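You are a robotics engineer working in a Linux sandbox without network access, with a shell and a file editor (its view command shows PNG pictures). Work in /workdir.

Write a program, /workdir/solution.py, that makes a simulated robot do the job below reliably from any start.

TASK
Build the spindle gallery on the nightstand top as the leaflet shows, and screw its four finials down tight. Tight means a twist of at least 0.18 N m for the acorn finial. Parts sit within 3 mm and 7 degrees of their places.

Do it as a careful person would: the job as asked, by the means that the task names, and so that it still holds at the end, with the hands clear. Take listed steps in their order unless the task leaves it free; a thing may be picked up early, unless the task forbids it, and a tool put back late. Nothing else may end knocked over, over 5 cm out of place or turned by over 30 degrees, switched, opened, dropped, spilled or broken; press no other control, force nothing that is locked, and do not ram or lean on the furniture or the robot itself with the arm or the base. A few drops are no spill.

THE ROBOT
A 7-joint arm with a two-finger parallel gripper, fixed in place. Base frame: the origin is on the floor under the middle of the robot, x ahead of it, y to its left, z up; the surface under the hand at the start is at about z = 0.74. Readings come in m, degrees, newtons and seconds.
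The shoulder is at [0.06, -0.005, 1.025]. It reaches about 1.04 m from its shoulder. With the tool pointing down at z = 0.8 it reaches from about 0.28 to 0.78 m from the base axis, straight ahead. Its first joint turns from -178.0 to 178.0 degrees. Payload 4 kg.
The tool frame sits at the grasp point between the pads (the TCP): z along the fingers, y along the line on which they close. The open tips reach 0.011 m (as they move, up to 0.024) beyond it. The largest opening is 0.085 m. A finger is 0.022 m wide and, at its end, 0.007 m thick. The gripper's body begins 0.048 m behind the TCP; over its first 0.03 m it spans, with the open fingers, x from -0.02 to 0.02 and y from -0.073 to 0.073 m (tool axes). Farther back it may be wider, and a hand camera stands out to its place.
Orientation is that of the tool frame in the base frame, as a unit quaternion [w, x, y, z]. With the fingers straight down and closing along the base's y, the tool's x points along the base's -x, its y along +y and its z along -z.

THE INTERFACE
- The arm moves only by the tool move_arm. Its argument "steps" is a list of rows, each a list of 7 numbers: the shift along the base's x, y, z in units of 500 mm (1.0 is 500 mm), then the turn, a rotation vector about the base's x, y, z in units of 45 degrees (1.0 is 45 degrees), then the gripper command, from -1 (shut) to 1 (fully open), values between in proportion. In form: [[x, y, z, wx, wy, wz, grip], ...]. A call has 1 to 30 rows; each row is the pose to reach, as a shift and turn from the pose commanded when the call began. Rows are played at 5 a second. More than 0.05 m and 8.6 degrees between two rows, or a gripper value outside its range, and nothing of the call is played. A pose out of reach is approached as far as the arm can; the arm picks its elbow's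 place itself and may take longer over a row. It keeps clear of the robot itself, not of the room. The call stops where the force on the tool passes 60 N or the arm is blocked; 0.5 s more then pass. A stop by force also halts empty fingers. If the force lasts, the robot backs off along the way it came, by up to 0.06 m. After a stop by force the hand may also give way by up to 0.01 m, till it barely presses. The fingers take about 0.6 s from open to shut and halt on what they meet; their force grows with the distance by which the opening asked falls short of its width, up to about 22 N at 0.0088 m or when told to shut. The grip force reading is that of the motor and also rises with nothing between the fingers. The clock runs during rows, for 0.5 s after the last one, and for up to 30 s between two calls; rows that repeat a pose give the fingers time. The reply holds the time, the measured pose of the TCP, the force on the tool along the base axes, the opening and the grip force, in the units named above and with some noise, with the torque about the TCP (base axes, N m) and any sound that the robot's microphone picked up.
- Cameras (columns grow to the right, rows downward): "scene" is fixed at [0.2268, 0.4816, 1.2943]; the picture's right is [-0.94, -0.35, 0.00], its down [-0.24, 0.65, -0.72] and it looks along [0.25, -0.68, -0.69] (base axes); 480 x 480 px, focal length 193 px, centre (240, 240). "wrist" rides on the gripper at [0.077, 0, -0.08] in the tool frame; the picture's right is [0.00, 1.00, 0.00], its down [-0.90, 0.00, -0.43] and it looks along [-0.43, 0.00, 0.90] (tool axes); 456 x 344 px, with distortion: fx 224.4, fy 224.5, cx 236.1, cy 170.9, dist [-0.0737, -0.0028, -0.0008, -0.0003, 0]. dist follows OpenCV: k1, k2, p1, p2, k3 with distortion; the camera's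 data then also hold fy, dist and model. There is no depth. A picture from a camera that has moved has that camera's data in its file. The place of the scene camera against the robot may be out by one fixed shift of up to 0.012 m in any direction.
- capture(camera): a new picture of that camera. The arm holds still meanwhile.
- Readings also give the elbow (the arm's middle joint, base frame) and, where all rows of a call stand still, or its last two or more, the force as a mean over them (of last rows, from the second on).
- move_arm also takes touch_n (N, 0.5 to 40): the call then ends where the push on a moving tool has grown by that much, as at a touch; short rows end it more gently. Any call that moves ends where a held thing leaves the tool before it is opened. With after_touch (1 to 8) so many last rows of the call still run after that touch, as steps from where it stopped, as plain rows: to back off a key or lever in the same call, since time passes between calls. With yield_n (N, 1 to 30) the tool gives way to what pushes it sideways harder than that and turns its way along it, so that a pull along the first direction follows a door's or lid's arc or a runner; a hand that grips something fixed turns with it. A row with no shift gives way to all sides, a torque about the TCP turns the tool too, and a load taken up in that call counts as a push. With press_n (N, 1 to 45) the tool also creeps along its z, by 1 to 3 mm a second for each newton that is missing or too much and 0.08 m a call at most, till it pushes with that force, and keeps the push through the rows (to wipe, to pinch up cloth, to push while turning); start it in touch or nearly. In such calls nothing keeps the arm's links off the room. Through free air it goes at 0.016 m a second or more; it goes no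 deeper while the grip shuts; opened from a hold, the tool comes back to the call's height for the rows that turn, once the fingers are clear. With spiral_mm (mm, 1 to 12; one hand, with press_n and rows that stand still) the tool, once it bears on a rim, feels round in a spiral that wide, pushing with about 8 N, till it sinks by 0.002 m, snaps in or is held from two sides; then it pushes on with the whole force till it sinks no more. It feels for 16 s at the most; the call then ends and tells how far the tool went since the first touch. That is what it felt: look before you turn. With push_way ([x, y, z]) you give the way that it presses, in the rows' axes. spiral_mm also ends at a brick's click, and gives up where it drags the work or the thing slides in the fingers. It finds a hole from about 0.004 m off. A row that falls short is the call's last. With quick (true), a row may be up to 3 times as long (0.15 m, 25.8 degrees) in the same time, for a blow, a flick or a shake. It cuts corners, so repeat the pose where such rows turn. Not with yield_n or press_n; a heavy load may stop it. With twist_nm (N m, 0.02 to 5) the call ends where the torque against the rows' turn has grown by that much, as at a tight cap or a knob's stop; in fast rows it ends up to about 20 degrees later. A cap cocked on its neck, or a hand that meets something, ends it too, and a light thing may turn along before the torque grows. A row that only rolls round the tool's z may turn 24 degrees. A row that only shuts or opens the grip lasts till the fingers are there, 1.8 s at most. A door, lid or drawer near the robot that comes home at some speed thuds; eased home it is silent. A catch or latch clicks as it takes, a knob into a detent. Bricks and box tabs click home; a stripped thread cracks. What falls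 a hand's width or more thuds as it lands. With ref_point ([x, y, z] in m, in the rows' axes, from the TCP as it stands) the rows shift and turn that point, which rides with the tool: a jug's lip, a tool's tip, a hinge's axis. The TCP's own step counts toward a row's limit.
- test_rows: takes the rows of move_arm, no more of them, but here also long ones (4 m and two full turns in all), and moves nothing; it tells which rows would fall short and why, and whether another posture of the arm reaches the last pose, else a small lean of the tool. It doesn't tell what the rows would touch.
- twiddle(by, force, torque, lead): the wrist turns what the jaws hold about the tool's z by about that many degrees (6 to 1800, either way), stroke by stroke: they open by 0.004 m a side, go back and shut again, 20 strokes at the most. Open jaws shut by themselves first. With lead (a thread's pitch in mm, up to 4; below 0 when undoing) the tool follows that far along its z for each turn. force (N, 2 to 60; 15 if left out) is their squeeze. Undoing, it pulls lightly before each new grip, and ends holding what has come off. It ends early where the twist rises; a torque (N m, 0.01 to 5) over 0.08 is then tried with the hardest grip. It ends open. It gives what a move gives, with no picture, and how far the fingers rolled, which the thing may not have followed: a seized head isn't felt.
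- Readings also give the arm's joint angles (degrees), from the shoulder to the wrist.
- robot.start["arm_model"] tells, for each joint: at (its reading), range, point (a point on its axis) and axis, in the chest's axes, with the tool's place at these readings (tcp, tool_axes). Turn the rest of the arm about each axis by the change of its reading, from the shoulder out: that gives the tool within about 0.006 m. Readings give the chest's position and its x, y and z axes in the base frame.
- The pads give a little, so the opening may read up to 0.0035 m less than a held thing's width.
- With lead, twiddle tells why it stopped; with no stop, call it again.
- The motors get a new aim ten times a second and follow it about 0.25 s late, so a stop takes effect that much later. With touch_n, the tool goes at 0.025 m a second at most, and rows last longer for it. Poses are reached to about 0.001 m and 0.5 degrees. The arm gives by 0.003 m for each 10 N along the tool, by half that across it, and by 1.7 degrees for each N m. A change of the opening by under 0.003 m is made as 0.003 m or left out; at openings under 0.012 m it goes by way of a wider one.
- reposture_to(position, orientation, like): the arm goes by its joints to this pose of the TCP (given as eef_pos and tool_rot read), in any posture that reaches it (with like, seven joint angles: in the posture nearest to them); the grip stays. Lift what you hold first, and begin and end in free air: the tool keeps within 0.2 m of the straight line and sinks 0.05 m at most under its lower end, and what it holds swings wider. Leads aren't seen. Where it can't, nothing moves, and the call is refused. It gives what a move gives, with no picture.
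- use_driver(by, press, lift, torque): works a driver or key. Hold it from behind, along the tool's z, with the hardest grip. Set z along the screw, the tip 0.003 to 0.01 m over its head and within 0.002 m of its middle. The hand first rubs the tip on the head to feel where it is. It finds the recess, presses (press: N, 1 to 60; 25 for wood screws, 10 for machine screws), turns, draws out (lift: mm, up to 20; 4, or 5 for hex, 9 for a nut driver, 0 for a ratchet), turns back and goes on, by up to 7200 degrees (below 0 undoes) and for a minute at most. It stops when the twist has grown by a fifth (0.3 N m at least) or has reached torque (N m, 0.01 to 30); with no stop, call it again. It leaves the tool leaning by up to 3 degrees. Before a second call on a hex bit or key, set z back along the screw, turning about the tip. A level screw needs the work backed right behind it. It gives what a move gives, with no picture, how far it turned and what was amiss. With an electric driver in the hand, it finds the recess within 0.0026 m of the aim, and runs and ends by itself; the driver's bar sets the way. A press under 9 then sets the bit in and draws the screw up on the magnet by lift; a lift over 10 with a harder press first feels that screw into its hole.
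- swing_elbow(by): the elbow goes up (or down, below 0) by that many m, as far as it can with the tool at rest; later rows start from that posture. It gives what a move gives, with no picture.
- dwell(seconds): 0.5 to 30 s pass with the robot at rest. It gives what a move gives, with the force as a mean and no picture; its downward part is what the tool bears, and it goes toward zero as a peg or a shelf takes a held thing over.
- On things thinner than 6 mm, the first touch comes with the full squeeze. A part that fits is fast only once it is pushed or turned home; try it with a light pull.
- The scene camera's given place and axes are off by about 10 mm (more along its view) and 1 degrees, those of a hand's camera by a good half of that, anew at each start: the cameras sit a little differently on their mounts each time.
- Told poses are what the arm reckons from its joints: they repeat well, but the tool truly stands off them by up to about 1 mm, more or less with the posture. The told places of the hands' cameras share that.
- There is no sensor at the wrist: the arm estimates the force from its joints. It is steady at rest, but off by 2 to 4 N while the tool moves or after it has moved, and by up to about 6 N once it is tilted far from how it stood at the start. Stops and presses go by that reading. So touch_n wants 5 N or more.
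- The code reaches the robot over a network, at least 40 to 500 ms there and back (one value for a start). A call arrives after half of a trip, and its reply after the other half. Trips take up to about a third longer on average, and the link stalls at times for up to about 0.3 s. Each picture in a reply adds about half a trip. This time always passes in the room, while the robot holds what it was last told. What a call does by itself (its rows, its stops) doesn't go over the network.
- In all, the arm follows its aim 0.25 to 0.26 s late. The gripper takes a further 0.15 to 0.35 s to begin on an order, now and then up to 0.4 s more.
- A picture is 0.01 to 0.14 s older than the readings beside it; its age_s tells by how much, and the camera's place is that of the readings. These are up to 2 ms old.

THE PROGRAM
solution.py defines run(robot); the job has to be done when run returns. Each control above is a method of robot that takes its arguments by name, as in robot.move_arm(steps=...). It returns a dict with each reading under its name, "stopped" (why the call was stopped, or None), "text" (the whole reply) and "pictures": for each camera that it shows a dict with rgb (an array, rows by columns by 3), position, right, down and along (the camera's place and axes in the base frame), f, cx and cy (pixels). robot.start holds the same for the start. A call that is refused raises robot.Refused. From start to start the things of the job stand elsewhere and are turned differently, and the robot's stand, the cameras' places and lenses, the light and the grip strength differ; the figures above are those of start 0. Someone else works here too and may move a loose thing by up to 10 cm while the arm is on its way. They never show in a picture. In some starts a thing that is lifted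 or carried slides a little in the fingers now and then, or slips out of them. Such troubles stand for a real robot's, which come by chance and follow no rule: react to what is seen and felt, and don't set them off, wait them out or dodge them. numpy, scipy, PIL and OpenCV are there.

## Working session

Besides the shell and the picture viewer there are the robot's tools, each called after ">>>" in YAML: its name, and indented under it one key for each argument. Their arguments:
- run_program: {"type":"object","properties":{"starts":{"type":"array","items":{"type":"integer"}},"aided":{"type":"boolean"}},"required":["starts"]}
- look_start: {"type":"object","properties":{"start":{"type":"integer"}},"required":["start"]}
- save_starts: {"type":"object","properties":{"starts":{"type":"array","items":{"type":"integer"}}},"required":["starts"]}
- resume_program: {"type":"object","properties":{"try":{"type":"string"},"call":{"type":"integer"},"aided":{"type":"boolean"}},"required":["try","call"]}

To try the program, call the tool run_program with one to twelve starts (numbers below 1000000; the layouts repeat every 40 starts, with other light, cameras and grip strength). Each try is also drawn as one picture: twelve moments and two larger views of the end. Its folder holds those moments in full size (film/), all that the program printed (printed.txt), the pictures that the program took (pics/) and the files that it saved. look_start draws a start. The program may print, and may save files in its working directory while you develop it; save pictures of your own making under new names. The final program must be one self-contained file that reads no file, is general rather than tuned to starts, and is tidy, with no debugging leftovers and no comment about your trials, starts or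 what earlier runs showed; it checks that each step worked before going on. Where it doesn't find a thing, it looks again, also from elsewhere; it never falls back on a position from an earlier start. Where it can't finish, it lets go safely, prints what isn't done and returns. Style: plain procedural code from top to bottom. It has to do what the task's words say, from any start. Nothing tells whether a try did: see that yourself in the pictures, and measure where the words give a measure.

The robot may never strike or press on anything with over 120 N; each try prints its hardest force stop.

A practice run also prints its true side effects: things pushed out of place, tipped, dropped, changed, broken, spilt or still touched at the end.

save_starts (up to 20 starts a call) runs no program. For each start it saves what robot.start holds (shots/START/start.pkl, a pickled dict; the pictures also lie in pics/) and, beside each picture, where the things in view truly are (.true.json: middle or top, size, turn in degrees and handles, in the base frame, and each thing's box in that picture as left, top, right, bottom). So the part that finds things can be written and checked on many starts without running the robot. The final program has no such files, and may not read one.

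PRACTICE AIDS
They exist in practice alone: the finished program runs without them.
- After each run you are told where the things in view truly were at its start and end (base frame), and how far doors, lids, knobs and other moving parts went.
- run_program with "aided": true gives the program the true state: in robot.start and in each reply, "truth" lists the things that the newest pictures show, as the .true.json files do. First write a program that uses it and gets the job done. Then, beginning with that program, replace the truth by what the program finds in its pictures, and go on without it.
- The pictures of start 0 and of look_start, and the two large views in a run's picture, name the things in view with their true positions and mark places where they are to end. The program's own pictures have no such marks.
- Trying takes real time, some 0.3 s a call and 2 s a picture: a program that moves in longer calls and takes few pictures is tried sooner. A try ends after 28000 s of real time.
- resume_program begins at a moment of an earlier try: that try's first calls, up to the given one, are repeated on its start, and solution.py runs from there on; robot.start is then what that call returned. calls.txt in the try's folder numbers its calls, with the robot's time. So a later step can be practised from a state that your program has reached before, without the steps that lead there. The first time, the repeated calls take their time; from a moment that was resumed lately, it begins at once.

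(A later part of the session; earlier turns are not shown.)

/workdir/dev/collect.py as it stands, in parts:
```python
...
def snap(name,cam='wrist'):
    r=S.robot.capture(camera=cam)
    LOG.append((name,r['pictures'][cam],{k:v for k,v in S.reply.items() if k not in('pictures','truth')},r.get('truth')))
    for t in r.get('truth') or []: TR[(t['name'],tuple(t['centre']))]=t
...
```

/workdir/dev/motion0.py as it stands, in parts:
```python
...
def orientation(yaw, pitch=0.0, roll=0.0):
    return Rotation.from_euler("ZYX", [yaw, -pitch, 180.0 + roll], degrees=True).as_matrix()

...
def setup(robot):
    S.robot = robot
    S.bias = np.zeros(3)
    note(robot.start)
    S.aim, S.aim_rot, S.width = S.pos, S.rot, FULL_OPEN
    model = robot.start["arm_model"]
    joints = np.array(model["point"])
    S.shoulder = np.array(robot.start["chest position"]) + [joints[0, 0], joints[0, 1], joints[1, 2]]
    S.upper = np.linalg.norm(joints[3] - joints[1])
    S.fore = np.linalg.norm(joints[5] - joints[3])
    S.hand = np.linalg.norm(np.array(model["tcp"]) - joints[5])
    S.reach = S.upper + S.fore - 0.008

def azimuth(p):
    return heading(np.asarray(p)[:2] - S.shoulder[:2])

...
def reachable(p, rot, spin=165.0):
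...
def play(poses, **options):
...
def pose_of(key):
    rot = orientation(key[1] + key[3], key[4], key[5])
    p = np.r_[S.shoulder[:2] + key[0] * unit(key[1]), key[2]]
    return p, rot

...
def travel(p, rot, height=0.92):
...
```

```bash
cd /workdir; cat > src/10_head.py <<'E'
"""Builds the spindle gallery on the nightstand top and screws its four finials tight.

Lengths are in metres and angles in degrees, in the robot's base frame.
"""
import math
from types import SimpleNamespace

import cv2
import numpy as np
from scipy.optimize import least_squares
from scipy.spatial.transform import Rotation

FULL_OPEN = 0.085
CAMERA_PLACE = np.array([0.077, 0.0, -0.08])
CAMERA_TILT = 25.5
CAMERA_AXES = Rotation.from_euler("ZX", [90.0, -CAMERA_TILT], degrees=True).as_matrix()
UP = np.array([0.0, 0.0, 1.0])

# Boxes as length, width and height; turned parts as (height, radius) along their outline.
BOXES = {"top": (0.310, 0.184, 0.018), "rack": (0.136, 0.136, 0.018),
         "long rail": (0.292, 0.022, 0.016), "short rail": (0.166, 0.022, 0.016)}
PROFILES = {"post": [(0.0, 0.0108), (0.050, 0.0108)],
            "spindle": [(0.0, 0.003), (0.0065, 0.0065), (0.0565, 0.0065), (0.063, 0.003)],
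            "finial": [(0.0, 0.0102), (0.008, 0.0122), (0.012, 0.013), (0.016, 0.0128), (0.020, 0.0117),
                       (0.024, 0.0095), (0.027, 0.007), (0.0295, 0.0038), (0.031, 0.0005)]}
COUNTS = {"post": 4, "long rail": 1, "short rail": 2, "finial": 4}

# Places on the nightstand top, in its own frame, and heights over the bench.
RODS = [(-0.135, 0.072), (0.135, 0.072), (-0.135, -0.072), (0.135, -0.072)]
HOLES = [(x, 0.072) for x in (-0.09, -0.045, 0.0, 0.045, 0.09)] + [(x, y) for x in (-0.135, 0.135) for y in (0.024, -0.024)]
RACK_HOLES = [(x, y) for x in (-0.045, 0.0, 0.045) for y in (-0.045, 0.0, 0.045)]
TOP_FACE, POST_TOP, RAIL_TOP, ROD_TIP = 0.018, 0.068, 0.084, 0.094
TENON = 0.0065
LEAFLET_WIDTH, LEAFLET_DEPTH, LEAFLET_HEIGHT = 0.42, 0.193, 0.265

S = SimpleNamespace()


class Trouble(Exception):
    """A step did not work out."""


# ---------------------------------------------------------------- geometry

def wrap(angle):
    return (angle + 180.0) % 360.0 - 180.0


def heading(v):
    return math.degrees(math.atan2(v[1], v[0]))


def unit(angle):
    return np.array([math.cos(math.radians(angle)), math.sin(math.radians(angle)), 0.0])


def spun(angle):
    return np.c_[unit(angle), unit(angle + 90.0), UP]


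def flat(v):
    return np.linalg.norm(np.asarray(v)[..., :2], axis=-1)


def thing(kind, xy, yaw=0.0, height=0.0):
    """A thing whose underside's middle stands at xy, so high over the bench."""
    return SimpleNamespace(kind=kind, pos=np.array([xy[0], xy[1], S.bench + height]), rot=spun(yaw))


def yaw_of(part):
    return heading(part.rot[:, 0])


def at(part, xy, z=0.0):
    """Base-frame places of points given in a thing's own frame."""
    xy = np.asarray(xy, float)
    return part.pos + xy @ part.rot[:, :2].T + z * part.rot[:, 2]


def cloud(part):
    """Points that span a thing's convex hull."""
    if part.kind in BOXES:
        length, width, height = BOXES[part.kind]
        local = np.array([(x * length, y * width, z) for x in (-0.5, 0.5) for y in (-0.5, 0.5) for z in (0, height)])
    else:
        local = np.array([r * unit(a) + z * UP for z, r in PROFILES[part.kind] for a in range(0, 360, 10)])
    return part.pos + local @ part.rot.T


def hand_boxes(width):
    """The gripper at an opening, as (lower corner, upper corner) boxes in the tool frame."""
    tip, half = finger_reach(width), width / 2
    finger = [((-0.011, half, tip - 0.02), (0.011, half + 0.009, tip)),
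              ((-0.012, half, tip - 0.04), (0.012, half + 0.016, tip - 0.02)),
              ((-0.02, min(half, 0.013), -0.075), (0.02, half + 0.034, tip - 0.04))]
    mirrored = [((a[0], -b[1], a[2]), (b[0], -a[1], b[2])) for a, b in finger]
    return np.array(finger + mirrored + [((-0.038, -0.07, -0.14), (0.038, 0.07, -0.06))])


def finger_reach(width):
    """How far the fingertips stand out beyond the grasp point."""
    return math.sqrt(0.0572 ** 2 - (width / 2 - 0.0015) ** 2) - 0.0322 + 0.0035 * width / FULL_OPEN
E
cat > src/30_vision.py <<'E'


# ---------------------------------------------------------------- pictures

def look():
    """Takes a wrist picture, and ties the tool's readings to the camera's."""
    pic = picture(S.robot.capture(camera="wrist")["pictures"]["wrist"], S.reply["opening"])
    shift = pic.tool_pos - S.pos
    S.bias, S.aim, S.pos, S.rot = S.bias + shift, S.aim + shift, pic.tool_pos, pic.tool_rot
    return pic


def picture(raw, opening):
    u, _, vt = np.linalg.svd(np.c_[raw["right"], raw["down"], raw["along"]])
    pic = SimpleNamespace(raw=raw, rgb=raw["rgb"].astype(np.float32), axes=u @ vt, opening=opening, blind=None)
    pic.tool_rot = pic.axes @ CAMERA_AXES.T
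    pic.tool_pos = raw["position"] - pic.tool_rot @ CAMERA_PLACE
    logs = np.log(cv2.GaussianBlur(pic.rgb, (0, 0), 0.8) + 6.0)
    pic.tint = logs[..., ::2] - logs[..., 1:2]
    return pic


def camera(pic):
    """The camera's true place and axes, with the error of its mount taken out."""
    return pic.raw["position"] + pic.axes @ S.mount[:3], pic.axes @ Rotation.from_rotvec(S.mount[3:]).as_matrix()


def project(pic, points):
    place, axes = camera(pic)
    d = (np.asarray(points) - place) @ axes
    depth = np.maximum(d[..., 2], 1e-3)
    x, y = np.clip(d[..., 0] / depth, -1.5, 1.5), np.clip(d[..., 1] / depth, -1.5, 1.5)
    k1, k2, p1, p2, k3 = pic.raw["dist"]
    r = np.minimum(x * x + y * y, 2.6)
    gain = 1 + r * (k1 + r * (k2 + r * k3))
    x, y = x * gain + 2 * p1 * x * y + p2 * (r + 2 * x * x), y * gain + p1 * (r + 2 * y * y) + 2 * p2 * x * y
    return np.stack([pic.raw["cx"] + pic.raw["f"] * x, pic.raw["cy"] + pic.raw["fy"] * y], axis=-1)


def unproject(pic, pixels, z):
    """Where the rays through these pixels meet the level z."""
    lens = np.array([[pic.raw["f"], 0, pic.raw["cx"]], [0, pic.raw["fy"], pic.raw["cy"]], [0, 0, 1.0]])
    xy = cv2.undistortPoints(np.array(pixels, float).reshape(-1, 1, 2), lens, np.array(pic.raw["dist"], float))[:, 0]
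    place, axes = camera(pic)
    rays = np.c_[xy, np.ones(len(xy))] @ axes.T
    return place + rays * ((z - place[2]) / np.minimum(rays[:, 2:], -1e-3))


def sample(image, pixels, outside=0.0):
    pixels = pixels.astype(np.float32)
    return cv2.remap(image, pixels[..., 0], pixels[..., 1], cv2.INTER_LINEAR,
                     borderMode=cv2.BORDER_CONSTANT, borderValue=(outside,) * 3)


def outline(pic, points, spacing=3.0):
    """Points along the silhouette of a convex body, and their level outward normals."""
    place, _ = camera(pic)
    shadow = (points[:, :2] - place[:2]) / np.maximum(place[2] - points[:, 2:], 0.005)
    order = cv2.convexHull(shadow.astype(np.float32), returnPoints=False).ravel()
    corners, ahead = points[order], points[np.roll(order, -1)]
    sides = shadow[np.roll(order, -1)] - shadow[order]
    lengths = np.linalg.norm(sides, axis=1) + 1e-9
    ends = np.cumsum(lengths)
    marks = np.linspace(0, ends[-1], int(np.clip(ends[-1] * pic.raw["f"] / spacing, 16, 400)), endpoint=False)
    side = np.searchsorted(ends, marks, side="right")
    share = (1 - (ends[side] - marks) / lengths[side])[:, None]
    normals = np.c_[sides[:, 1], -sides[:, 0], np.zeros(len(sides))] / lengths[:, None]
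    return corners[side] * (1 - share) + ahead[side] * share, normals[side]


def covered(pic, bodies, margin=0):
    """The pixels that these convex bodies fill."""
    mask = np.zeros(pic.rgb.shape[:2], np.uint8)
    for points in bodies:
        cv2.fillPoly(mask, [np.round(project(pic, outline(pic, points)[0])).astype(np.int32)], 1)
    return cv2.dilate(mask, np.ones((2 * margin + 1, 2 * margin + 1), np.uint8)).astype(np.float32)


def blind(pic):
    """The pixels that the gripper hides."""
    if pic.blind is None:
        mask = np.zeros(pic.rgb.shape[:2], np.uint8)
        for low, high in hand_boxes(pic.opening):
            corners = np.array([(x, y, z) for x in (low[0], high[0]) for y in (low[1], high[1]) for z in (max(low[2], -0.09), high[2])])
            pixels = project(pic, pic.tool_pos + corners @ pic.tool_rot.T)
            cv2.fillConvexPoly(mask, cv2.convexHull(np.round(pixels).astype(np.int32)), 1)
        pic.blind = cv2.dilate(mask, np.ones((7, 7), np.uint8)).astype(np.float32)
    return pic.blind


def tints(pic, pixels):
    """How much redder and how much bluer than the bench the picture is at these pixels."""
    tint = sample(pic.tint, pixels) - S.bench_tint
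    return tint[..., 0], tint[..., 1]


def edges(pic, points, normals, span):
    """How far outside each outline point the wood really gives way to the bench; also a weight for each."""
    pixel = 0.0005 / np.linalg.norm(project(pic, points + 0.0005 * normals) - project(pic, points), axis=1).clip(1e-3)
    steps = np.arange(-2 * span - 7, 2 * span + 8)
    pixels = project(pic, points[:, None] + normals[:, None] * (pixel[:, None] * steps / 2)[..., None])
    red, blue = tints(pic, pixels)
    unseen = sample(blind(pic), pixels, 1.0) > 0.01
    count = 4 * span + 1

    def window(values, first, last):
        return np.mean([values[:, i:i + count] for i in range(first + 7, last + 8)], axis=0)

    inner, outer = window(red, -6, -1), window(red, 1, 6)
    plain = (window(red, 4, 7) < 0.4 * inner + 0.01) & (window(red, 4, 7) < 0.1) & (window(blue, 4, 7) < 0.1)
    valid = plain & (inner - outer > 0.08) & (window(unseen, -7, 7) == 0)
    score = np.where(valid, (inner - outer) * (1 - 0.3 * np.abs(steps[7:-7]) / (2 * span + 1)), 0.0)
    best = score.argmax(axis=1)
    rows = np.arange(len(points))
    colours = sample(pic.rgb, pixels)[rows[:, None], best[:, None] + np.arange(15)]
    wood, bench = colours[:, :3].mean(axis=1), colours[:, -3:].mean(axis=1)
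    contrast = wood - bench
    share = ((colours[:, 2:-2] - bench[:, None]) * contrast[:, None]).sum(axis=2) / ((contrast ** 2).sum(axis=1)[:, None] + 1.0)
    offset = (steps[7:-7][best] + share.clip(-0.1, 1.1).sum(axis=1) - 5.5) / 2 * pixel
    return offset, np.where(score[rows, best] > 0, 1 / pixel, 0.0), ~unseen[:, 2 * span + 7]


def fit(part, pics, span=8):
    """Shifts and turns a thing until its silhouette lies on the edges in the pictures.

    Returns the share of the visible outline that matches, and how uncertain the place is.
    """
    quality, doubt = 0.0, 1.0
    for reach in (span, max(span // 2, 2), 2, 2):
        rows, values, weights, visible = [], [], [], 0
        for pic in pics:
            points, normals = outline(pic, cloud(part))
            offset, weight, seen = edges(pic, points, normals, reach)
            arm = np.cross(points - part.pos, normals)[:, 2] * (part.kind in BOXES or part.rot[2, 2] < 0.9)
            rows.append(np.c_[normals[:, :2], arm])
            values.append(offset)
            weights.append(weight)
            visible += seen.sum()
        rows, values, weights = np.vstack(rows), np.concatenate(values), np.concatenate(weights)
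        if np.count_nonzero(weights) < 8:
            return 0.0, 1.0
        move = np.zeros(3)
        for slack in np.geomspace(reach, max(reach / 4, 0.5), 6):
            miss = (values - rows @ move) * weights
            trust = weights ** 2 / (1 + (miss / slack) ** 2) ** 2
            normal = rows.T @ (rows * trust[:, None]) + np.diag([1e4, 1e4, 1e2])
            move = np.linalg.solve(normal, rows.T @ (values * trust))
        part.pos = part.pos + [move[0], move[1], 0.0]
        part.rot = spun(math.degrees(move[2])) @ part.rot
        quality = np.count_nonzero((weights > 0) & (np.abs(miss) < 1.2)) / max(visible, 1)
        doubt = math.sqrt(np.trace(np.linalg.inv(normal)[:2, :2]))
    return quality, doubt


def dot(pic, point, radius, search=0.004, axes=np.eye(3)):
    """The middle of the dark hole near this point, in the plane through it, or None."""
    cell = radius / 8
    half = int((search + 2 * radius) / cell)
    x, y = np.meshgrid(np.arange(-half, half + 1) * cell, np.arange(-half, half + 1) * cell)
    places = point + x[..., None] * axes[:, 0] + y[..., None] * axes[:, 1]
    pixels = project(pic, places)
    light = np.log(sample(pic.rgb, pixels, 1.0)[..., 0] + 6.0)
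    inside = np.hypot(*np.mgrid[-16:17, -16:17])
    disc, ring = (inside <= 7).astype(np.float32), ((inside >= 10) & (inside <= 12.5)).astype(np.float32)
    response = cv2.filter2D(light, -1, ring / ring.sum() - disc / disc.sum())
    response[np.hypot(x, y) > search] = 0
    row, col = np.unravel_index(response.argmax(), response.shape)
    if response[row, col] < 0.2:
        return None
    centre = places[row, col]
    spokes = np.array([unit(a) for a in range(0, 360, 15)]) @ axes.T
    steps = np.linspace(0.3, 1.6, 27) * radius
    for _ in range(3):
        pixels = project(pic, centre + spokes[:, None] * steps[:, None])
        if not (pixels > 1).all() or not (pixels < np.array(pic.rgb.shape[1::-1]) - 2).all():
            return None
        red = sample(pic.rgb, pixels)[..., 0]
        face, dark = red[:, -4:].mean(axis=1, keepdims=True), red[:, :8].mean(axis=1, keepdims=True)
        good = (face > 1.25 * dark + 2)[:, 0] & (face > 0.7 * np.median(face))[:, 0]
        if good.sum() < 17:
            return None
        rim = steps[0] + ((face - red) / np.maximum(face - dark, 1)).clip(0, 1).sum(axis=1) * (steps[1] - steps[0])
        design = np.c_[spokes @ axes[:, :2], np.ones(len(spokes))]
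        trust = good * 1.0
        for _ in range(3):
            shift = np.linalg.lstsq(design * trust[:, None], rim * trust, rcond=None)[0]
            trust = good / (1 + ((rim - design @ shift) / (0.08 * radius)) ** 2)
        centre = centre + axes[:, :2] @ shift[:2]
    return centre if abs(shift[2] / radius - 1) < 0.3 and trust.mean() > 0.5 else None


def dark_spots(pic, z):
    """All small dark spots on a bright ground, as places at the level z."""
    red = cv2.GaussianBlur(pic.rgb[..., 0], (0, 0), 0.7)
    ground = cv2.morphologyEx(red, cv2.MORPH_CLOSE, cv2.getStructuringElement(cv2.MORPH_ELLIPSE, (17, 17)))
    count, _, stats, centres = cv2.connectedComponentsWithStats(((red < 0.72 * ground) & (ground > 60)).astype(np.uint8))
    keep = [i for i in range(1, count) if 3 <= stats[i, 4] <= 220 and max(stats[i, 2:4]) < 2 * min(stats[i, 2:4]) + 2]
    return unproject(pic, centres[keep], z) if keep else np.zeros((0, 3))


def spot_top(pic):
    """The nightstand top, from the pattern of its empty holes, or None."""
    spots = dark_spots(pic, S.bench + TOP_FACE)
    gaps = flat(spots[:, None] - spots)
    best, most = None, 7.0
    for i, j in zip(*np.nonzero(np.abs(gaps - 0.18) < 0.016)):
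        scale = gaps[i, j] / 0.18
        top = thing("top", (spots[i] + spots[j]) / 2, heading(spots[j] - spots[i]))
        top.pos = at(top, (0.0, -0.072 * scale))
        misses = flat(at(top, np.array(HOLES) * scale)[:, None] - spots).min(axis=1)
        score = (1 - (misses / 0.012).clip(0, 1) ** 2).sum()
        if score > most:
            best, most = top, score
    return best


def sight_holes(pic, top):
    """Pairs of hole number and pixel for the top's holes in a picture, given its rough place."""
    expected = at(top, HOLES, TOP_FACE)
    spots = dark_spots(pic, expected[0, 2])
    shifts = (spots[:, None] - expected).reshape(-1, 3)
    shifts = shifts[flat(shifts) < 0.03]
    if not len(shifts):
        return []
    votes = (flat(shifts[:, None] - shifts) < 0.007).sum(axis=1)
    shift = np.median(shifts[flat(shifts - shifts[votes.argmax()]) < 0.007], axis=0)
    found = [(i, dot(pic, place + shift, 0.004, 0.008)) for i, place in enumerate(expected)]
    return [(i, project(pic, place)) for i, place in found if place is not None] if votes.max() >= 4 else []


def adjust_mount(sightings, top):
    """Solves for the camera mount's error, the top's place and the bench's height. Returns the error in pixels."""
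    def misses(x):
        S.mount, top.pos, top.rot = x[:6], x[6:9], spun(math.degrees(x[9]))
        holes = at(top, HOLES, TOP_FACE)
        errors = [(project(pic, holes[[i for i, _ in seen]]) - [uv for _, uv in seen]).ravel() for pic, seen in sightings]
        return np.concatenate(errors + [x[:3] * 30, x[3:6] * 20, [(x[8] - 0.74) * 300]])

    start = np.r_[S.mount, top.pos, math.radians(yaw_of(top))]
    errors = misses(least_squares(misses, start, loss="soft_l1", f_scale=0.4, x_scale=0.01).x)
    S.bench = top.pos[2]
    return np.median(np.abs(errors))


def learn_bench_tint(pics, top):
    ring = [(x, y) for x in np.linspace(-0.18, 0.18, 25) for y in np.linspace(-0.12, 0.12, 17) if abs(x) > 0.17 or abs(y) > 0.11]
    found = []
    for pic in pics:
        pixels = project(pic, at(top, ring))[None]
        found.append(sample(pic.tint, pixels)[sample(blind(pic), pixels, 1.0) == 0])
    found = np.concatenate(found)
    S.bench_tint = np.median(found[found[:, 0] < np.percentile(found[:, 0], 70)], axis=0)
E
cat > dev/off.py <<'E'
import pickle,glob,sys,time
for f in sorted(glob.glob('/workdir/src/[1-4]*.py')): exec(compile(open(f).read(),f,'exec'))
np.set_printoptions(precision=2,suppress=True,linewidth=220)
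def load(run,s):
    L=pickle.load(open(f'/workdir/runs/{run}_start{s}/log.pkl','rb'))
    P=[]
    for l in L:
        if 'dist' in l[1]:
            p=picture(l[1],l[2]['opening']); p.name=l[0]; p.truth=l[3]; P.append(p)
    T={(t['name'],tuple(t['centre'])):t for l in L for t in l[3] or []}
    S.mount=np.zeros(6); S.bench=0.74; S.shoulder=np.array([0.06,0,1.025])
    return P,list(T.values())
def calib(P):
    top=next(t for t in (spot_top(p) for p in P if p.name=='outer') if t is not None)
    sg=[]
    for p in P:
        if p.name=='cal':
            seen=sight_holes(p,top)
            if seen: sg.append((p,seen)); e=adjust_mount(sg,top)
    learn_bench_tint([p for p,_ in sg],top)
    return top,sg,e
E
cat > /tmp/v.py <<'E'
exec(open('/workdir/dev/off.py').read())
print([round(finger_reach(w)*1000,1) for w in (0,.013,.022,.045,.06,.085)])
for s in (1,5,10,25,3,6,11,12):
    P,T=load('015',s); t=[t for t in T if t['name']=='nightstand top'][0]
    r=[spot_top(p) for p in P]
    print(s,''.join('-' if x is None else 'Y' if flat(x.pos-t['centre'])<0.03 and abs(wrap(yaw_of(x)-t['yaw']))<5 else 'X' for x in r),end=' ')
    top,sg,e=calib(P)
    print([len(x) for _,x in sg],round(e,2),S.mount[:3]*1000,np.degrees(S.mount[3:]),(top.pos-[*t['centre'][:2],0.74])*1000,round(yaw_of(top)-t['yaw'],2),S.bench_tint)
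    out=[]
    for p,_ in sg:
        b=SimpleNamespace(**vars(top)); b.pos=b.pos+[0.003,-0.002,0]; q,d=fit(b,[p]); out.append([*((b.pos-top.pos)*1000)[:2],yaw_of(b)-yaw_of(top),q,d*1000])
    print(np.array(out).T)
E
python3 /tmp/v.py
```

```text
[25.0, 25.3, 25.1, 22.9, 19.9, 11.2]
1 -YYY------YYYY-YY-- [9, 7, 8, 9, 7, 9, 7] 0.1 [-2.9   5.39 -4.69] [-0.19  0.05  0.08] [0.65 0.35 1.98] 0.06 [-0.05 -0.32]
[[-0.02 -0.05 -0.53  0.   -0.27 -0.14 -0.05]
 [ 0.02 -0.14 -0.09  0.12  0.44  0.27  0.25]
 [-0.03  0.01  0.    0.05 -0.01  0.01  0.02]
 [ 0.98  0.93  0.95  0.96  1.    0.97  0.94]
 [ 0.18  0.25  0.19  0.17  0.38  0.16  0.23]]
5 ---Y------YYYY-YY-- [8, 7, 9, 9, 7, 9, 8] 0.11 [  4.81   4.46 -14.55] [-0.16 -0.21  0.28] [0.69 1.07 0.43] -0.52 [-0.06 -0.25]
[[-0.05  0.05 -0.44  0.1   0.17 -0.19  0.41]
 [ 0.21  0.01  0.14 -0.06 -0.2   0.07 -0.06]
 [ 0.02 -0.03  0.05  0.1   0.04  0.02  0.06]
 [ 0.94  0.93  0.96  0.92  0.96  0.96  0.94]
 [ 0.19  0.31  0.18  0.17  0.42  0.19  0.21]]
10 --Y----YYYYYYY-Y---- [9, 7, 8, 9, 7, 9] 0.09 [ 6.12 -3.56 -0.23] [-0.09 -0.32  0.08] [0.5  0.9  0.33] -0.02 [-0.   -0.31]
[[-0.14 -0.25  0.08  0.08 -0.24  0.06]
 [-0.06 -0.05 -0.03  0.05 -0.5   0.25]
 [-0.   -0.06  0.05  0.09 -0.08 -0.02]
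 [ 0.98  0.94  0.94  0.8   0.95  0.98]
 [ 0.21  0.19  0.18  0.16  0.31  0.15]]
25 --Y----YYYYYYY-YY---- [9, 8, 7, 9, 7, 9, 7] 0.14 [ 3.15 -1.02 -2.1 ] [-0.47 -0.16 -0.61] [0.53 2.25 0.67] -0.72 [ 0.01 -0.31]
[[ 0.32 -0.22 -0.11 -0.01 -0.12 -0.01  0.14]
 [-0.01 -0.12  0.53  0.03 -0.35  0.22 -0.29]
 [-0.01  0.03  0.01  0.03 -0.04  0.03  0.  ]
 [ 0.97  0.94  0.94  0.97  0.95  0.97  0.95]
 [ 0.19  0.21  0.19  0.16  0.3   0.15  0.21]]
3 --YY------Y-YY-Y--- [9, 7, 8, 9, 7, 9, 6] 0.12 [ 0.    1.77 10.79] [-0.24 -0.01  0.36] [-0.2   0.57  0.33] 0.13 [-0.07 -0.25]
[[-0.   -0.03 -0.44  0.06  0.15 -0.11  0.23]
 [ 0.33 -0.09  0.31  0.07 -0.19  0.07 -0.29]
 [-0.   -0.04  0.03  0.07 -0.04  0.03 -0.02]
 [ 0.98  0.85  0.92  0.96  0.98  0.95  0.88]
 [ 0.19  0.22  0.19  0.18  0.28  0.14  0.26]]
6 -YYY------YYYYYYY-- [9, 7, 9, 9, 7, 9, 8] 0.12 [ 5.6  -5.75  0.64] [-0.08 -0.06  0.68] [ 1.49 -0.46  0.6 ] -0.78 [-0.14 -0.24]
[[ 0.31 -0.53 -0.21  0.    0.22  0.11  0.07]
 [ 0.46  0.08 -0.04 -0.1  -0.13  0.16 -0.35]
 [ 0.03  0.    0.02  0.03 -0.06 -0.01  0.03]
 [ 0.96  0.96  0.95  0.96  0.97  0.95  0.97]
 [ 0.18  0.28  0.16  0.15  0.29  0.15  0.15]]
11 --Y----YYYY-YY-Y---- [9, 7, 8, 9, 7, 9] 0.07 [3.12 0.73 9.78] [-0.73  0.27 -0.06] [0.9  0.19 0.22] -0.16 [-0.04 -0.26]
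[[ 0.06  0.17  0.02  0.09 -0.05 -0.03]
 [-0.16  0.14  0.23  0.05  0.02  0.12]
 [ 0.    0.05  0.04  0.03 -0.04 -0.02]
 [ 0.97  0.95  0.96  0.97  0.97  0.96]
 [ 0.16  0.19  0.18  0.16  0.27  0.16]]
12 -YYY---YY-YYYY-YY---- [9, 7, 9, 9, 7, 9, 8] 0.12 [-1.25 -6.96  5.53] [-0.   -0.17  0.78] [-0.64  1.81  0.66] -0.93 [ 0.05 -0.34]
[[ 0.09 -0.43 -0.3   0.07 -0.12 -0.12  0.09]
 [ 0.13  0.13  0.31 -0.19 -0.35 -0.12 -0.08]
 [-0.02 -0.02  0.05  0.09 -0.06 -0.04 -0.02]
 [ 0.94  0.95  0.96  0.97  0.97  0.97  0.97]
 [ 0.17  0.3   0.15  0.15  0.28  0.15  0.14]]
```

```bash
cd /workdir; sed -i 's/\[(x\[8\] - 0.74) \* 300\]/[(x[8] - 0.74) * 1000]/' src/30_vision.py; cat > src/35_map.py <<'E'


# ---------------------------------------------------------------- the map of the bench

CELL = 0.0025


def grid():
    """Cells of the bench round the top: rows follow y and columns follow x."""
    steps = np.arange(-300, 301) * CELL
    x, y = np.meshgrid(S.map_middle[0] + steps, S.map_middle[1] + steps)
    return np.dstack([x, y, np.full_like(x, S.bench)])


def cells_of(points):
    return (np.asarray(points)[..., :2] - S.map_middle[:2]) / CELL + 300


def footprint(part, margin=0.0):
    mask = np.zeros((601, 601), np.uint8)
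    cv2.fillConvexPoly(mask, cv2.convexHull(np.round(cells_of(cloud(part)) * 16).astype(np.int32)), 1, shift=4)
    return cv2.distanceTransform(1 - mask, cv2.DIST_L2, 3) * CELL <= margin


def carve(pics, hidden, height):
    """For each cell at a height: whether all views show wood there, whether all show the bench, or all show paper."""
    places = grid() + height * UP
    views, wood, bench, paper = np.zeros((4, 601, 601))
    for pic, mask in zip(pics, hidden):
        pixels = project(pic, places)
        seen = sample(mask, pixels, 1.0) == 0
        red, blue = tints(pic, pixels)
        views += seen
        wood += seen & (red - 0.7 * np.maximum(blue, 0) > 0.13)
        bench += seen & (np.abs(red) < 0.08) & (blue < 0.06)
        paper += seen & (blue > 0.11) & (red > 0.04)
    enough = views >= 2
    return enough & (wood > 0.85 * views), enough & (bench > 0.7 * views), enough & (paper > 0.85 * views)


def blobs(mask, least):
    """The patches of a mask of at least so many cells, each as middle, length, width and heading."""
    count, labels, stats, _ = cv2.connectedComponentsWithStats(mask.astype(np.uint8), connectivity=4)
    found = []
    for i in np.nonzero(stats[1:, 4] >= least)[0] + 1:
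        middle, size, angle = cv2.minAreaRect(np.argwhere(labels == i)[:, ::-1].astype(np.float32))
        found.append((S.map_middle[:2] + (np.array(middle) - 300) * CELL, (max(size) + 1) * CELL, (min(size) + 1) * CELL,
                      angle + 90 * (size[1] > size[0])))
    return found


def opened(mask, cells):
    return cv2.morphologyEx(mask.astype(np.uint8), cv2.MORPH_OPEN, cv2.getStructuringElement(cv2.MORPH_ELLIPSE, (cells, cells))) > 0


def best_box(maps, bands, allowed, yaws):
    """Where a box best fits: each band is a map's number, a weight, and x and y limits in the box's frame."""
    y, x = np.mgrid[-90:91, -90:91] * CELL
    best = (-1.0, None, 0.0)
    for yaw in yaws:
        along, across = x * unit(yaw)[0] + y * unit(yaw)[1], y * unit(yaw)[0] - x * unit(yaw)[1]
        score = np.zeros((601, 601), np.float32)
        for number, weight, (x0, x1), (y0, y1) in bands:
            band = ((along >= x0) & (along <= x1) & (across >= y0) & (across <= y1)).astype(np.float32)
            score += cv2.filter2D(maps[number].astype(np.float32), -1, band * weight / band.sum())
        score[~allowed] = -1
        row, col = np.unravel_index(score.argmax(), score.shape)
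        if score[row, col] > best[0]:
            best = (score[row, col], S.map_middle[:2] + (np.array([col, row]) - 300) * CELL, yaw)
    return best
E
cat > /tmp/v.py <<'E'
exec(open('/workdir/dev/off.py').read())
ims=[]
for s in (1,5,10,25,3,6,11,12):
    P,T=load('015',s); top,sg,e=calib(P); S.map_middle=top.pos.copy()
    Q=[p for p in P if p.name in('outer','inner')]
    t0=time.time(); H=[blind(p) for p in Q]
    w,b,pa=carve(Q,H,0.008); _,b,pa=carve(Q,H,0.0); w2=carve(Q,H,0.026)[0]; w3=carve(Q,H,0.044)[0]; print(time.time()-t0)
    im=np.zeros((601,601,3),'u1'); im[b]=(0,90,0); im[pa]=(200,200,200); im[w]=(0,80,200); im[w2&w]=(0,255,255); im[w3&w2&w]=(255,0,255)
    ims.append(im[::-1][100:,60:])
cv2.imwrite('dev/o.png',np.vstack([np.hstack(ims[i:i+4]) for i in (0,4)]))
E
python3 /tmp/v.py
```

```text
0.5530610084533691
0.5219297409057617
0.5094842910766602
0.514312744140625
0.5063414573669434
0.4818441867828369
0.5232975482940674
0.49569177627563477
```

View /workdir/dev/o.png

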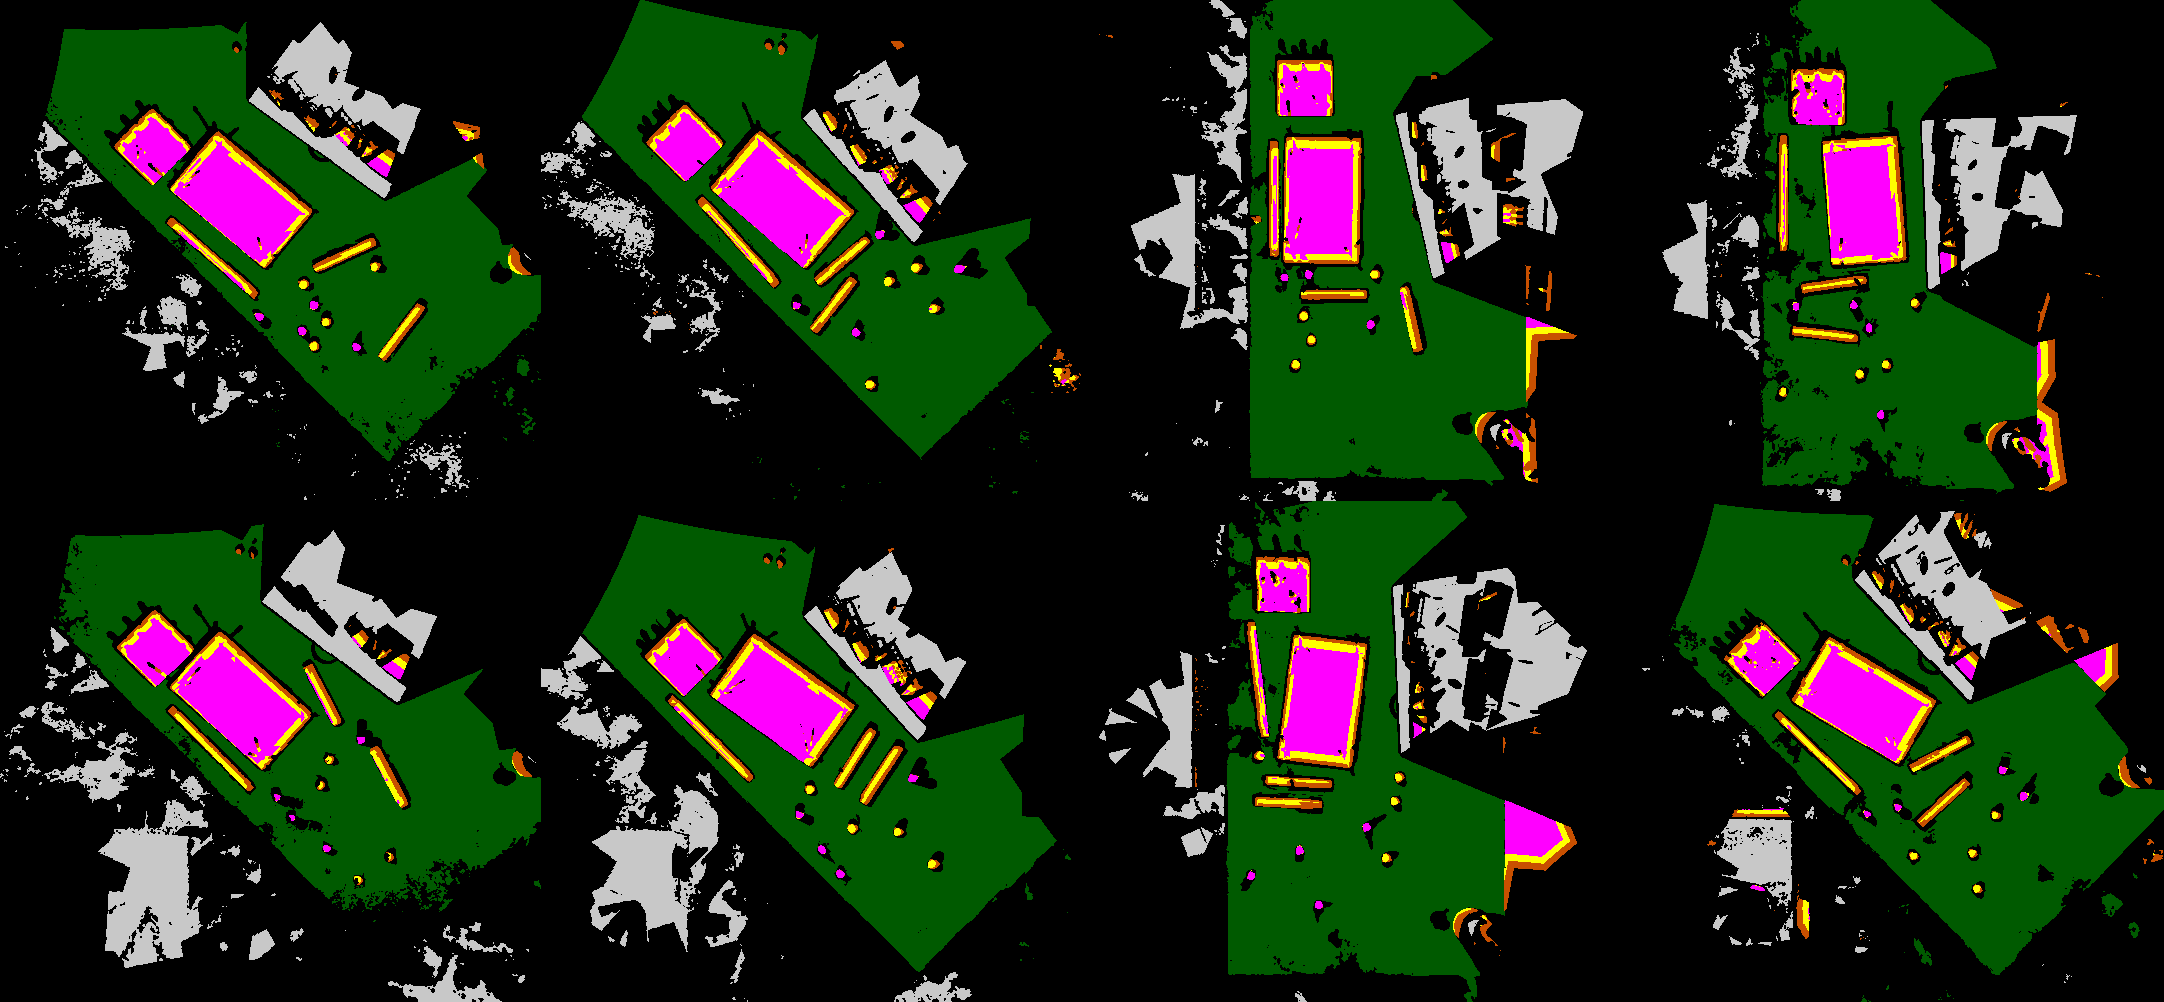

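```bash
cd /workdir && cat > dev/t1.py <<'E'

def tr(r):
    return [(t['centre'],t['yaw']) for t in S.robot.capture(camera='scene')['truth'] if t['name']=='nightstand top']
def st(n,p=None,R=None):
    print(n,((S.pos-p)*1000).round(1) if p is not None else S.pos.round(4),Rotation.from_matrix(S.rot@R.T).as_rotvec(degrees=True).round(1) if R is not None else '',S.reply['joint angles'],S.reply['wrist_force'],S.reply['stopped'])
def run(robot):
    setup(robot)
    b=[t for t in robot.start['truth'] if t['name']=='nightstand top'][0]; c=np.r_[b['centre'][:2],0.758]; az=azimuth(c)
    travel(*pose_of([0.45,az,1.05,0,0,0]),1.05)
    for r,z,y in((0.5,0.88,175),(0.5,0.88,-179),(0.6,0.88,-179),(0.68,0.88,179),(0.70,0.88,0),(0.71,0.875,0),(0.715,0.875,0),(0.24,0.85,0),(0.27,0.85,179)):
        p,R=pose_of([r,az+(-35 if r>0.62 else 0),z,y,0,0]); travel(p,R); st(f'{r} {z} {y} {reachable(p,R,180)}',p,R)
        if r>0.69:
            ok=play([(p-[0,0,0.001*i],R) for i in range(1,12)],touch_n=6); st(' touch',p-[0,0,0.011],R)
    S.width=0.06
    R=orientation(az); p=c+[0,0,0.03]; travel(p,R)
    play([(p-[0,0,0.001*i],R) for i in range(1,25)],touch_n=6); st('touch'); print(tr(0))
    d=-np.r_[unit(az),0]
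    for f in (8,15):
        p=S.pos.copy(); play([(S.aim,R)]*5,press_n=f); st('press')
        p=S.aim; play([(p+d*0.002*i,R) for i in range(1,9)],press_n=f); st('drag'); print(tr(0))
    p=S.aim;play([(p+[0,0,0.02],R)]); print(tr(0))
    travel(*pose_of([0.45,az,1.05,0,0,0]),1.05)
E
cat dev/motion0.py dev/t1.py > solution.py
```

```text
(no output)
```

>>> run_program:
  starts: [6]
  aided: true

```text
start 6: the program ran to its end; ended at 92 s after 33 calls; force stops 0; side effects: none; picture: runs/016_start6/film.png
truly, at the start (base frame, m): nightstand top middle [0.433, 0.54, 0.787], turned 145.0 degrees; corner post middle [0.58, 0.109, 0.765], turned 27.0 degrees; corner post middle [0.478, 0.257, 0.765], turned -107.0 degrees; corner post middle [0.76, 0.349, 0.765], turned 109.0 degrees; corner post middle [0.534, 0.17, 0.765], turned -30.0 degrees; turned spindle middle [0.124, 0.647, 0.783], turned -45.0 degrees; turned spindle middle [0.156, 0.615, 0.783], turned -45.0 degrees; turned spindle middle [0.187, 0.583, 0.783], turned -45.0 degrees; turned spindle middle [0.156, 0.679, 0.783], turned -45.0 degrees; turned spindle middle [0.187, 0.647, 0.783], turned -45.0 degrees; turned spindle middle [0.219, 0.615, 0.783], turned -45.0 degrees; turned spindle middle [0.187, 0.711, 0.783], turned -45.0 degrees; turned spindle middle [0.219, 0.679, 0.783], turned -45.0 degrees; turned spindle middle [0.251, 0.647, 0.783], turned -45.0 degrees; long rail middle [0.255, 0.447, 0.748], turned -45.0 degrees; short rail middle [0.616, 0.398, 0.748], turned 58.0 degrees
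truly, at the end (base frame, m): nightstand top middle [0.433, 0.54, 0.787], turned 145.0 degrees; corner post middle [0.58, 0.109, 0.765], turned 27.0 degrees; corner post middle [0.478, 0.257, 0.765], turned -107.0 degrees; corner post middle [0.76, 0.349, 0.765], turned 109.0 degrees; corner post middle [0.534, 0.17, 0.765], turned -30.0 degrees; turned spindle middle [0.124, 0.647, 0.783], turned -45.0 degrees; turned spindle middle [0.156, 0.615, 0.783], turned -45.0 degrees; turned spindle middle [0.187, 0.583, 0.783], turned -45.0 degrees; turned spindle middle [0.156, 0.679, 0.783], turned -45.0 degrees; turned spindle middle [0.187, 0.647, 0.783], turned -45.0 degrees; turned spindle middle [0.219, 0.615, 0.783], turned -45.0 degrees; turned spindle middle [0.187, 0.711, 0.783], turned -45.0 degrees; turned spindle middle [0.219, 0.679, 0.783], turned -45.0 degrees; turned spindle middle [0.251, 0.647, 0.783], turned -45.0 degrees; long rail middle [0.255, 0.447, 0.748], turned -45.0 degrees; short rail middle [0.616, 0.398, 0.748], turned 58.0 degrees
0.5 0.88 175 True [-0.1 -0.3 -0.4] [-0.2  0.2 -0.2] [25.9, 46.6, -52.7, 88.2, 39.4, 65.4, 143.3] [1.4, 1.3, 0.4] None
0.5 0.88 -179 True [-0.1 -0.8 -0.5] [ 0.1  0.1 -0. ] [75.9, 37.8, 33.9, 90.8, -23.7, 58.6, -158.7] [-0.9, 0.1, 1.1] None
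0.6 0.88 -179 True [ 0.6 -0.3  0.1] [ 0.1  0.1 -0. ] [70.3, 49.7, 32.6, 66.0, -25.8, 71.1, -162.5] [0.5, 0.5, 1.0] None
0.68 0.88 179 True [-0.3 -0.3 -0.3] [-0.1  0.1 -0.2] [12.9, 63.6, -29.3, 35.3, 26.2, 84.9, 169.8] [-0.8, 0.2, 0.8] None
0.7 0.88 0 True [ 0.2 -0.4  0.9] [ 0.1 -0.1  0. ] [18.7, 66.8, -8.5, 23.9, 7.7, 89.5, -1.7] [-1.0, -0.1, 0.7] None
 touch [ 0.2  0.1 -0.5] [0.1 0.  0. ] [18.6, 67.0, -8.5, 25.6, 7.7, 87.6, -1.8] [0.4, 0.3, 1.0] None
0.71 0.875 0 False [-0.5  0.2  0.4] [0.1 0.  0. ] [19.2, 70.5, -7.9, 16.5, 7.3, 93.2, -1.0] [-0.9, 1.0, 2.3] None
 touch [-0.2  0.1 -0.7] [0.1 0.  0. ] [19.1, 70.4, -8.0, 18.8, 7.3, 91.0, -1.2] [-0.8, -0.2, 1.0] None
0.715 0.875 0 False [-5.6 -2.3 -0.3] [-0.2 -0.   0. ] [19.4, 70.4, -7.5, 16.6, 7.2, 93.2, -1.1] [-0.6, 2.2, 0.0] None
 touch [ 0.2 -0.2 -0.3] [-0.2 -0.   0. ] [19.7, 73.3, -7.3, 12.1, 7.2, 94.8, -0.8] [-1.0, 1.7, 0.4] None
0.24 0.85 0 True [-0.5  0.2  0.1] [-0.   0.3 -0.2] [34.6, 14.1, -23.7, 138.4, 11.1, 29.3, -12.2] [-0.2, 1.0, 0.9] None
0.27 0.85 179 True [ 0.   0.  -0.5] [-0.2  0.   0.1] [23.4, 20.2, -39.2, 133.2, 23.4, 33.2, 153.8] [-1.1, 0.8, 0.9] None
touch [0.4327 0.5395 0.7778]  [56.7, 62.1, 3.8, 53.1, -3.7, 65.0, 2.4] [-0.8, 0.9, 1.1] stopped in row 17: the force on the tool changed by as much as was asked; the commanded pose now lies on the row's line, as far along as the tool got
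[([0.433, 0.54, 0.787], 145.0)]
press [0.4328 0.54   0.7776]  [56.7, 62.2, 3.9, 53.1, -3.8, 64.8, 1.9] [-3.0, -2.8, 9.1] None
drag [0.427  0.5309 0.7778]  [56.8, 59.8, 3.7, 58.5, -3.7, 61.0, 2.0] [1.8, 4.5, 8.5] None
[([0.433, 0.54, 0.787], 145.0)]
press [0.4268 0.5307 0.7774]  [56.7, 60.4, 3.7, 57.3, -3.7, 62.3, 2.0] [1.6, 1.7, 15.4] None
drag [0.4203 0.5213 0.7778]  [56.9, 58.4, 3.6, 61.8, -3.4, 59.3, 2.2] [5.0, 7.7, 15.4] None
[([0.433, 0.54, 0.787], 145.0)]
[([0.433, 0.54, 0.787], 145.0)]
```

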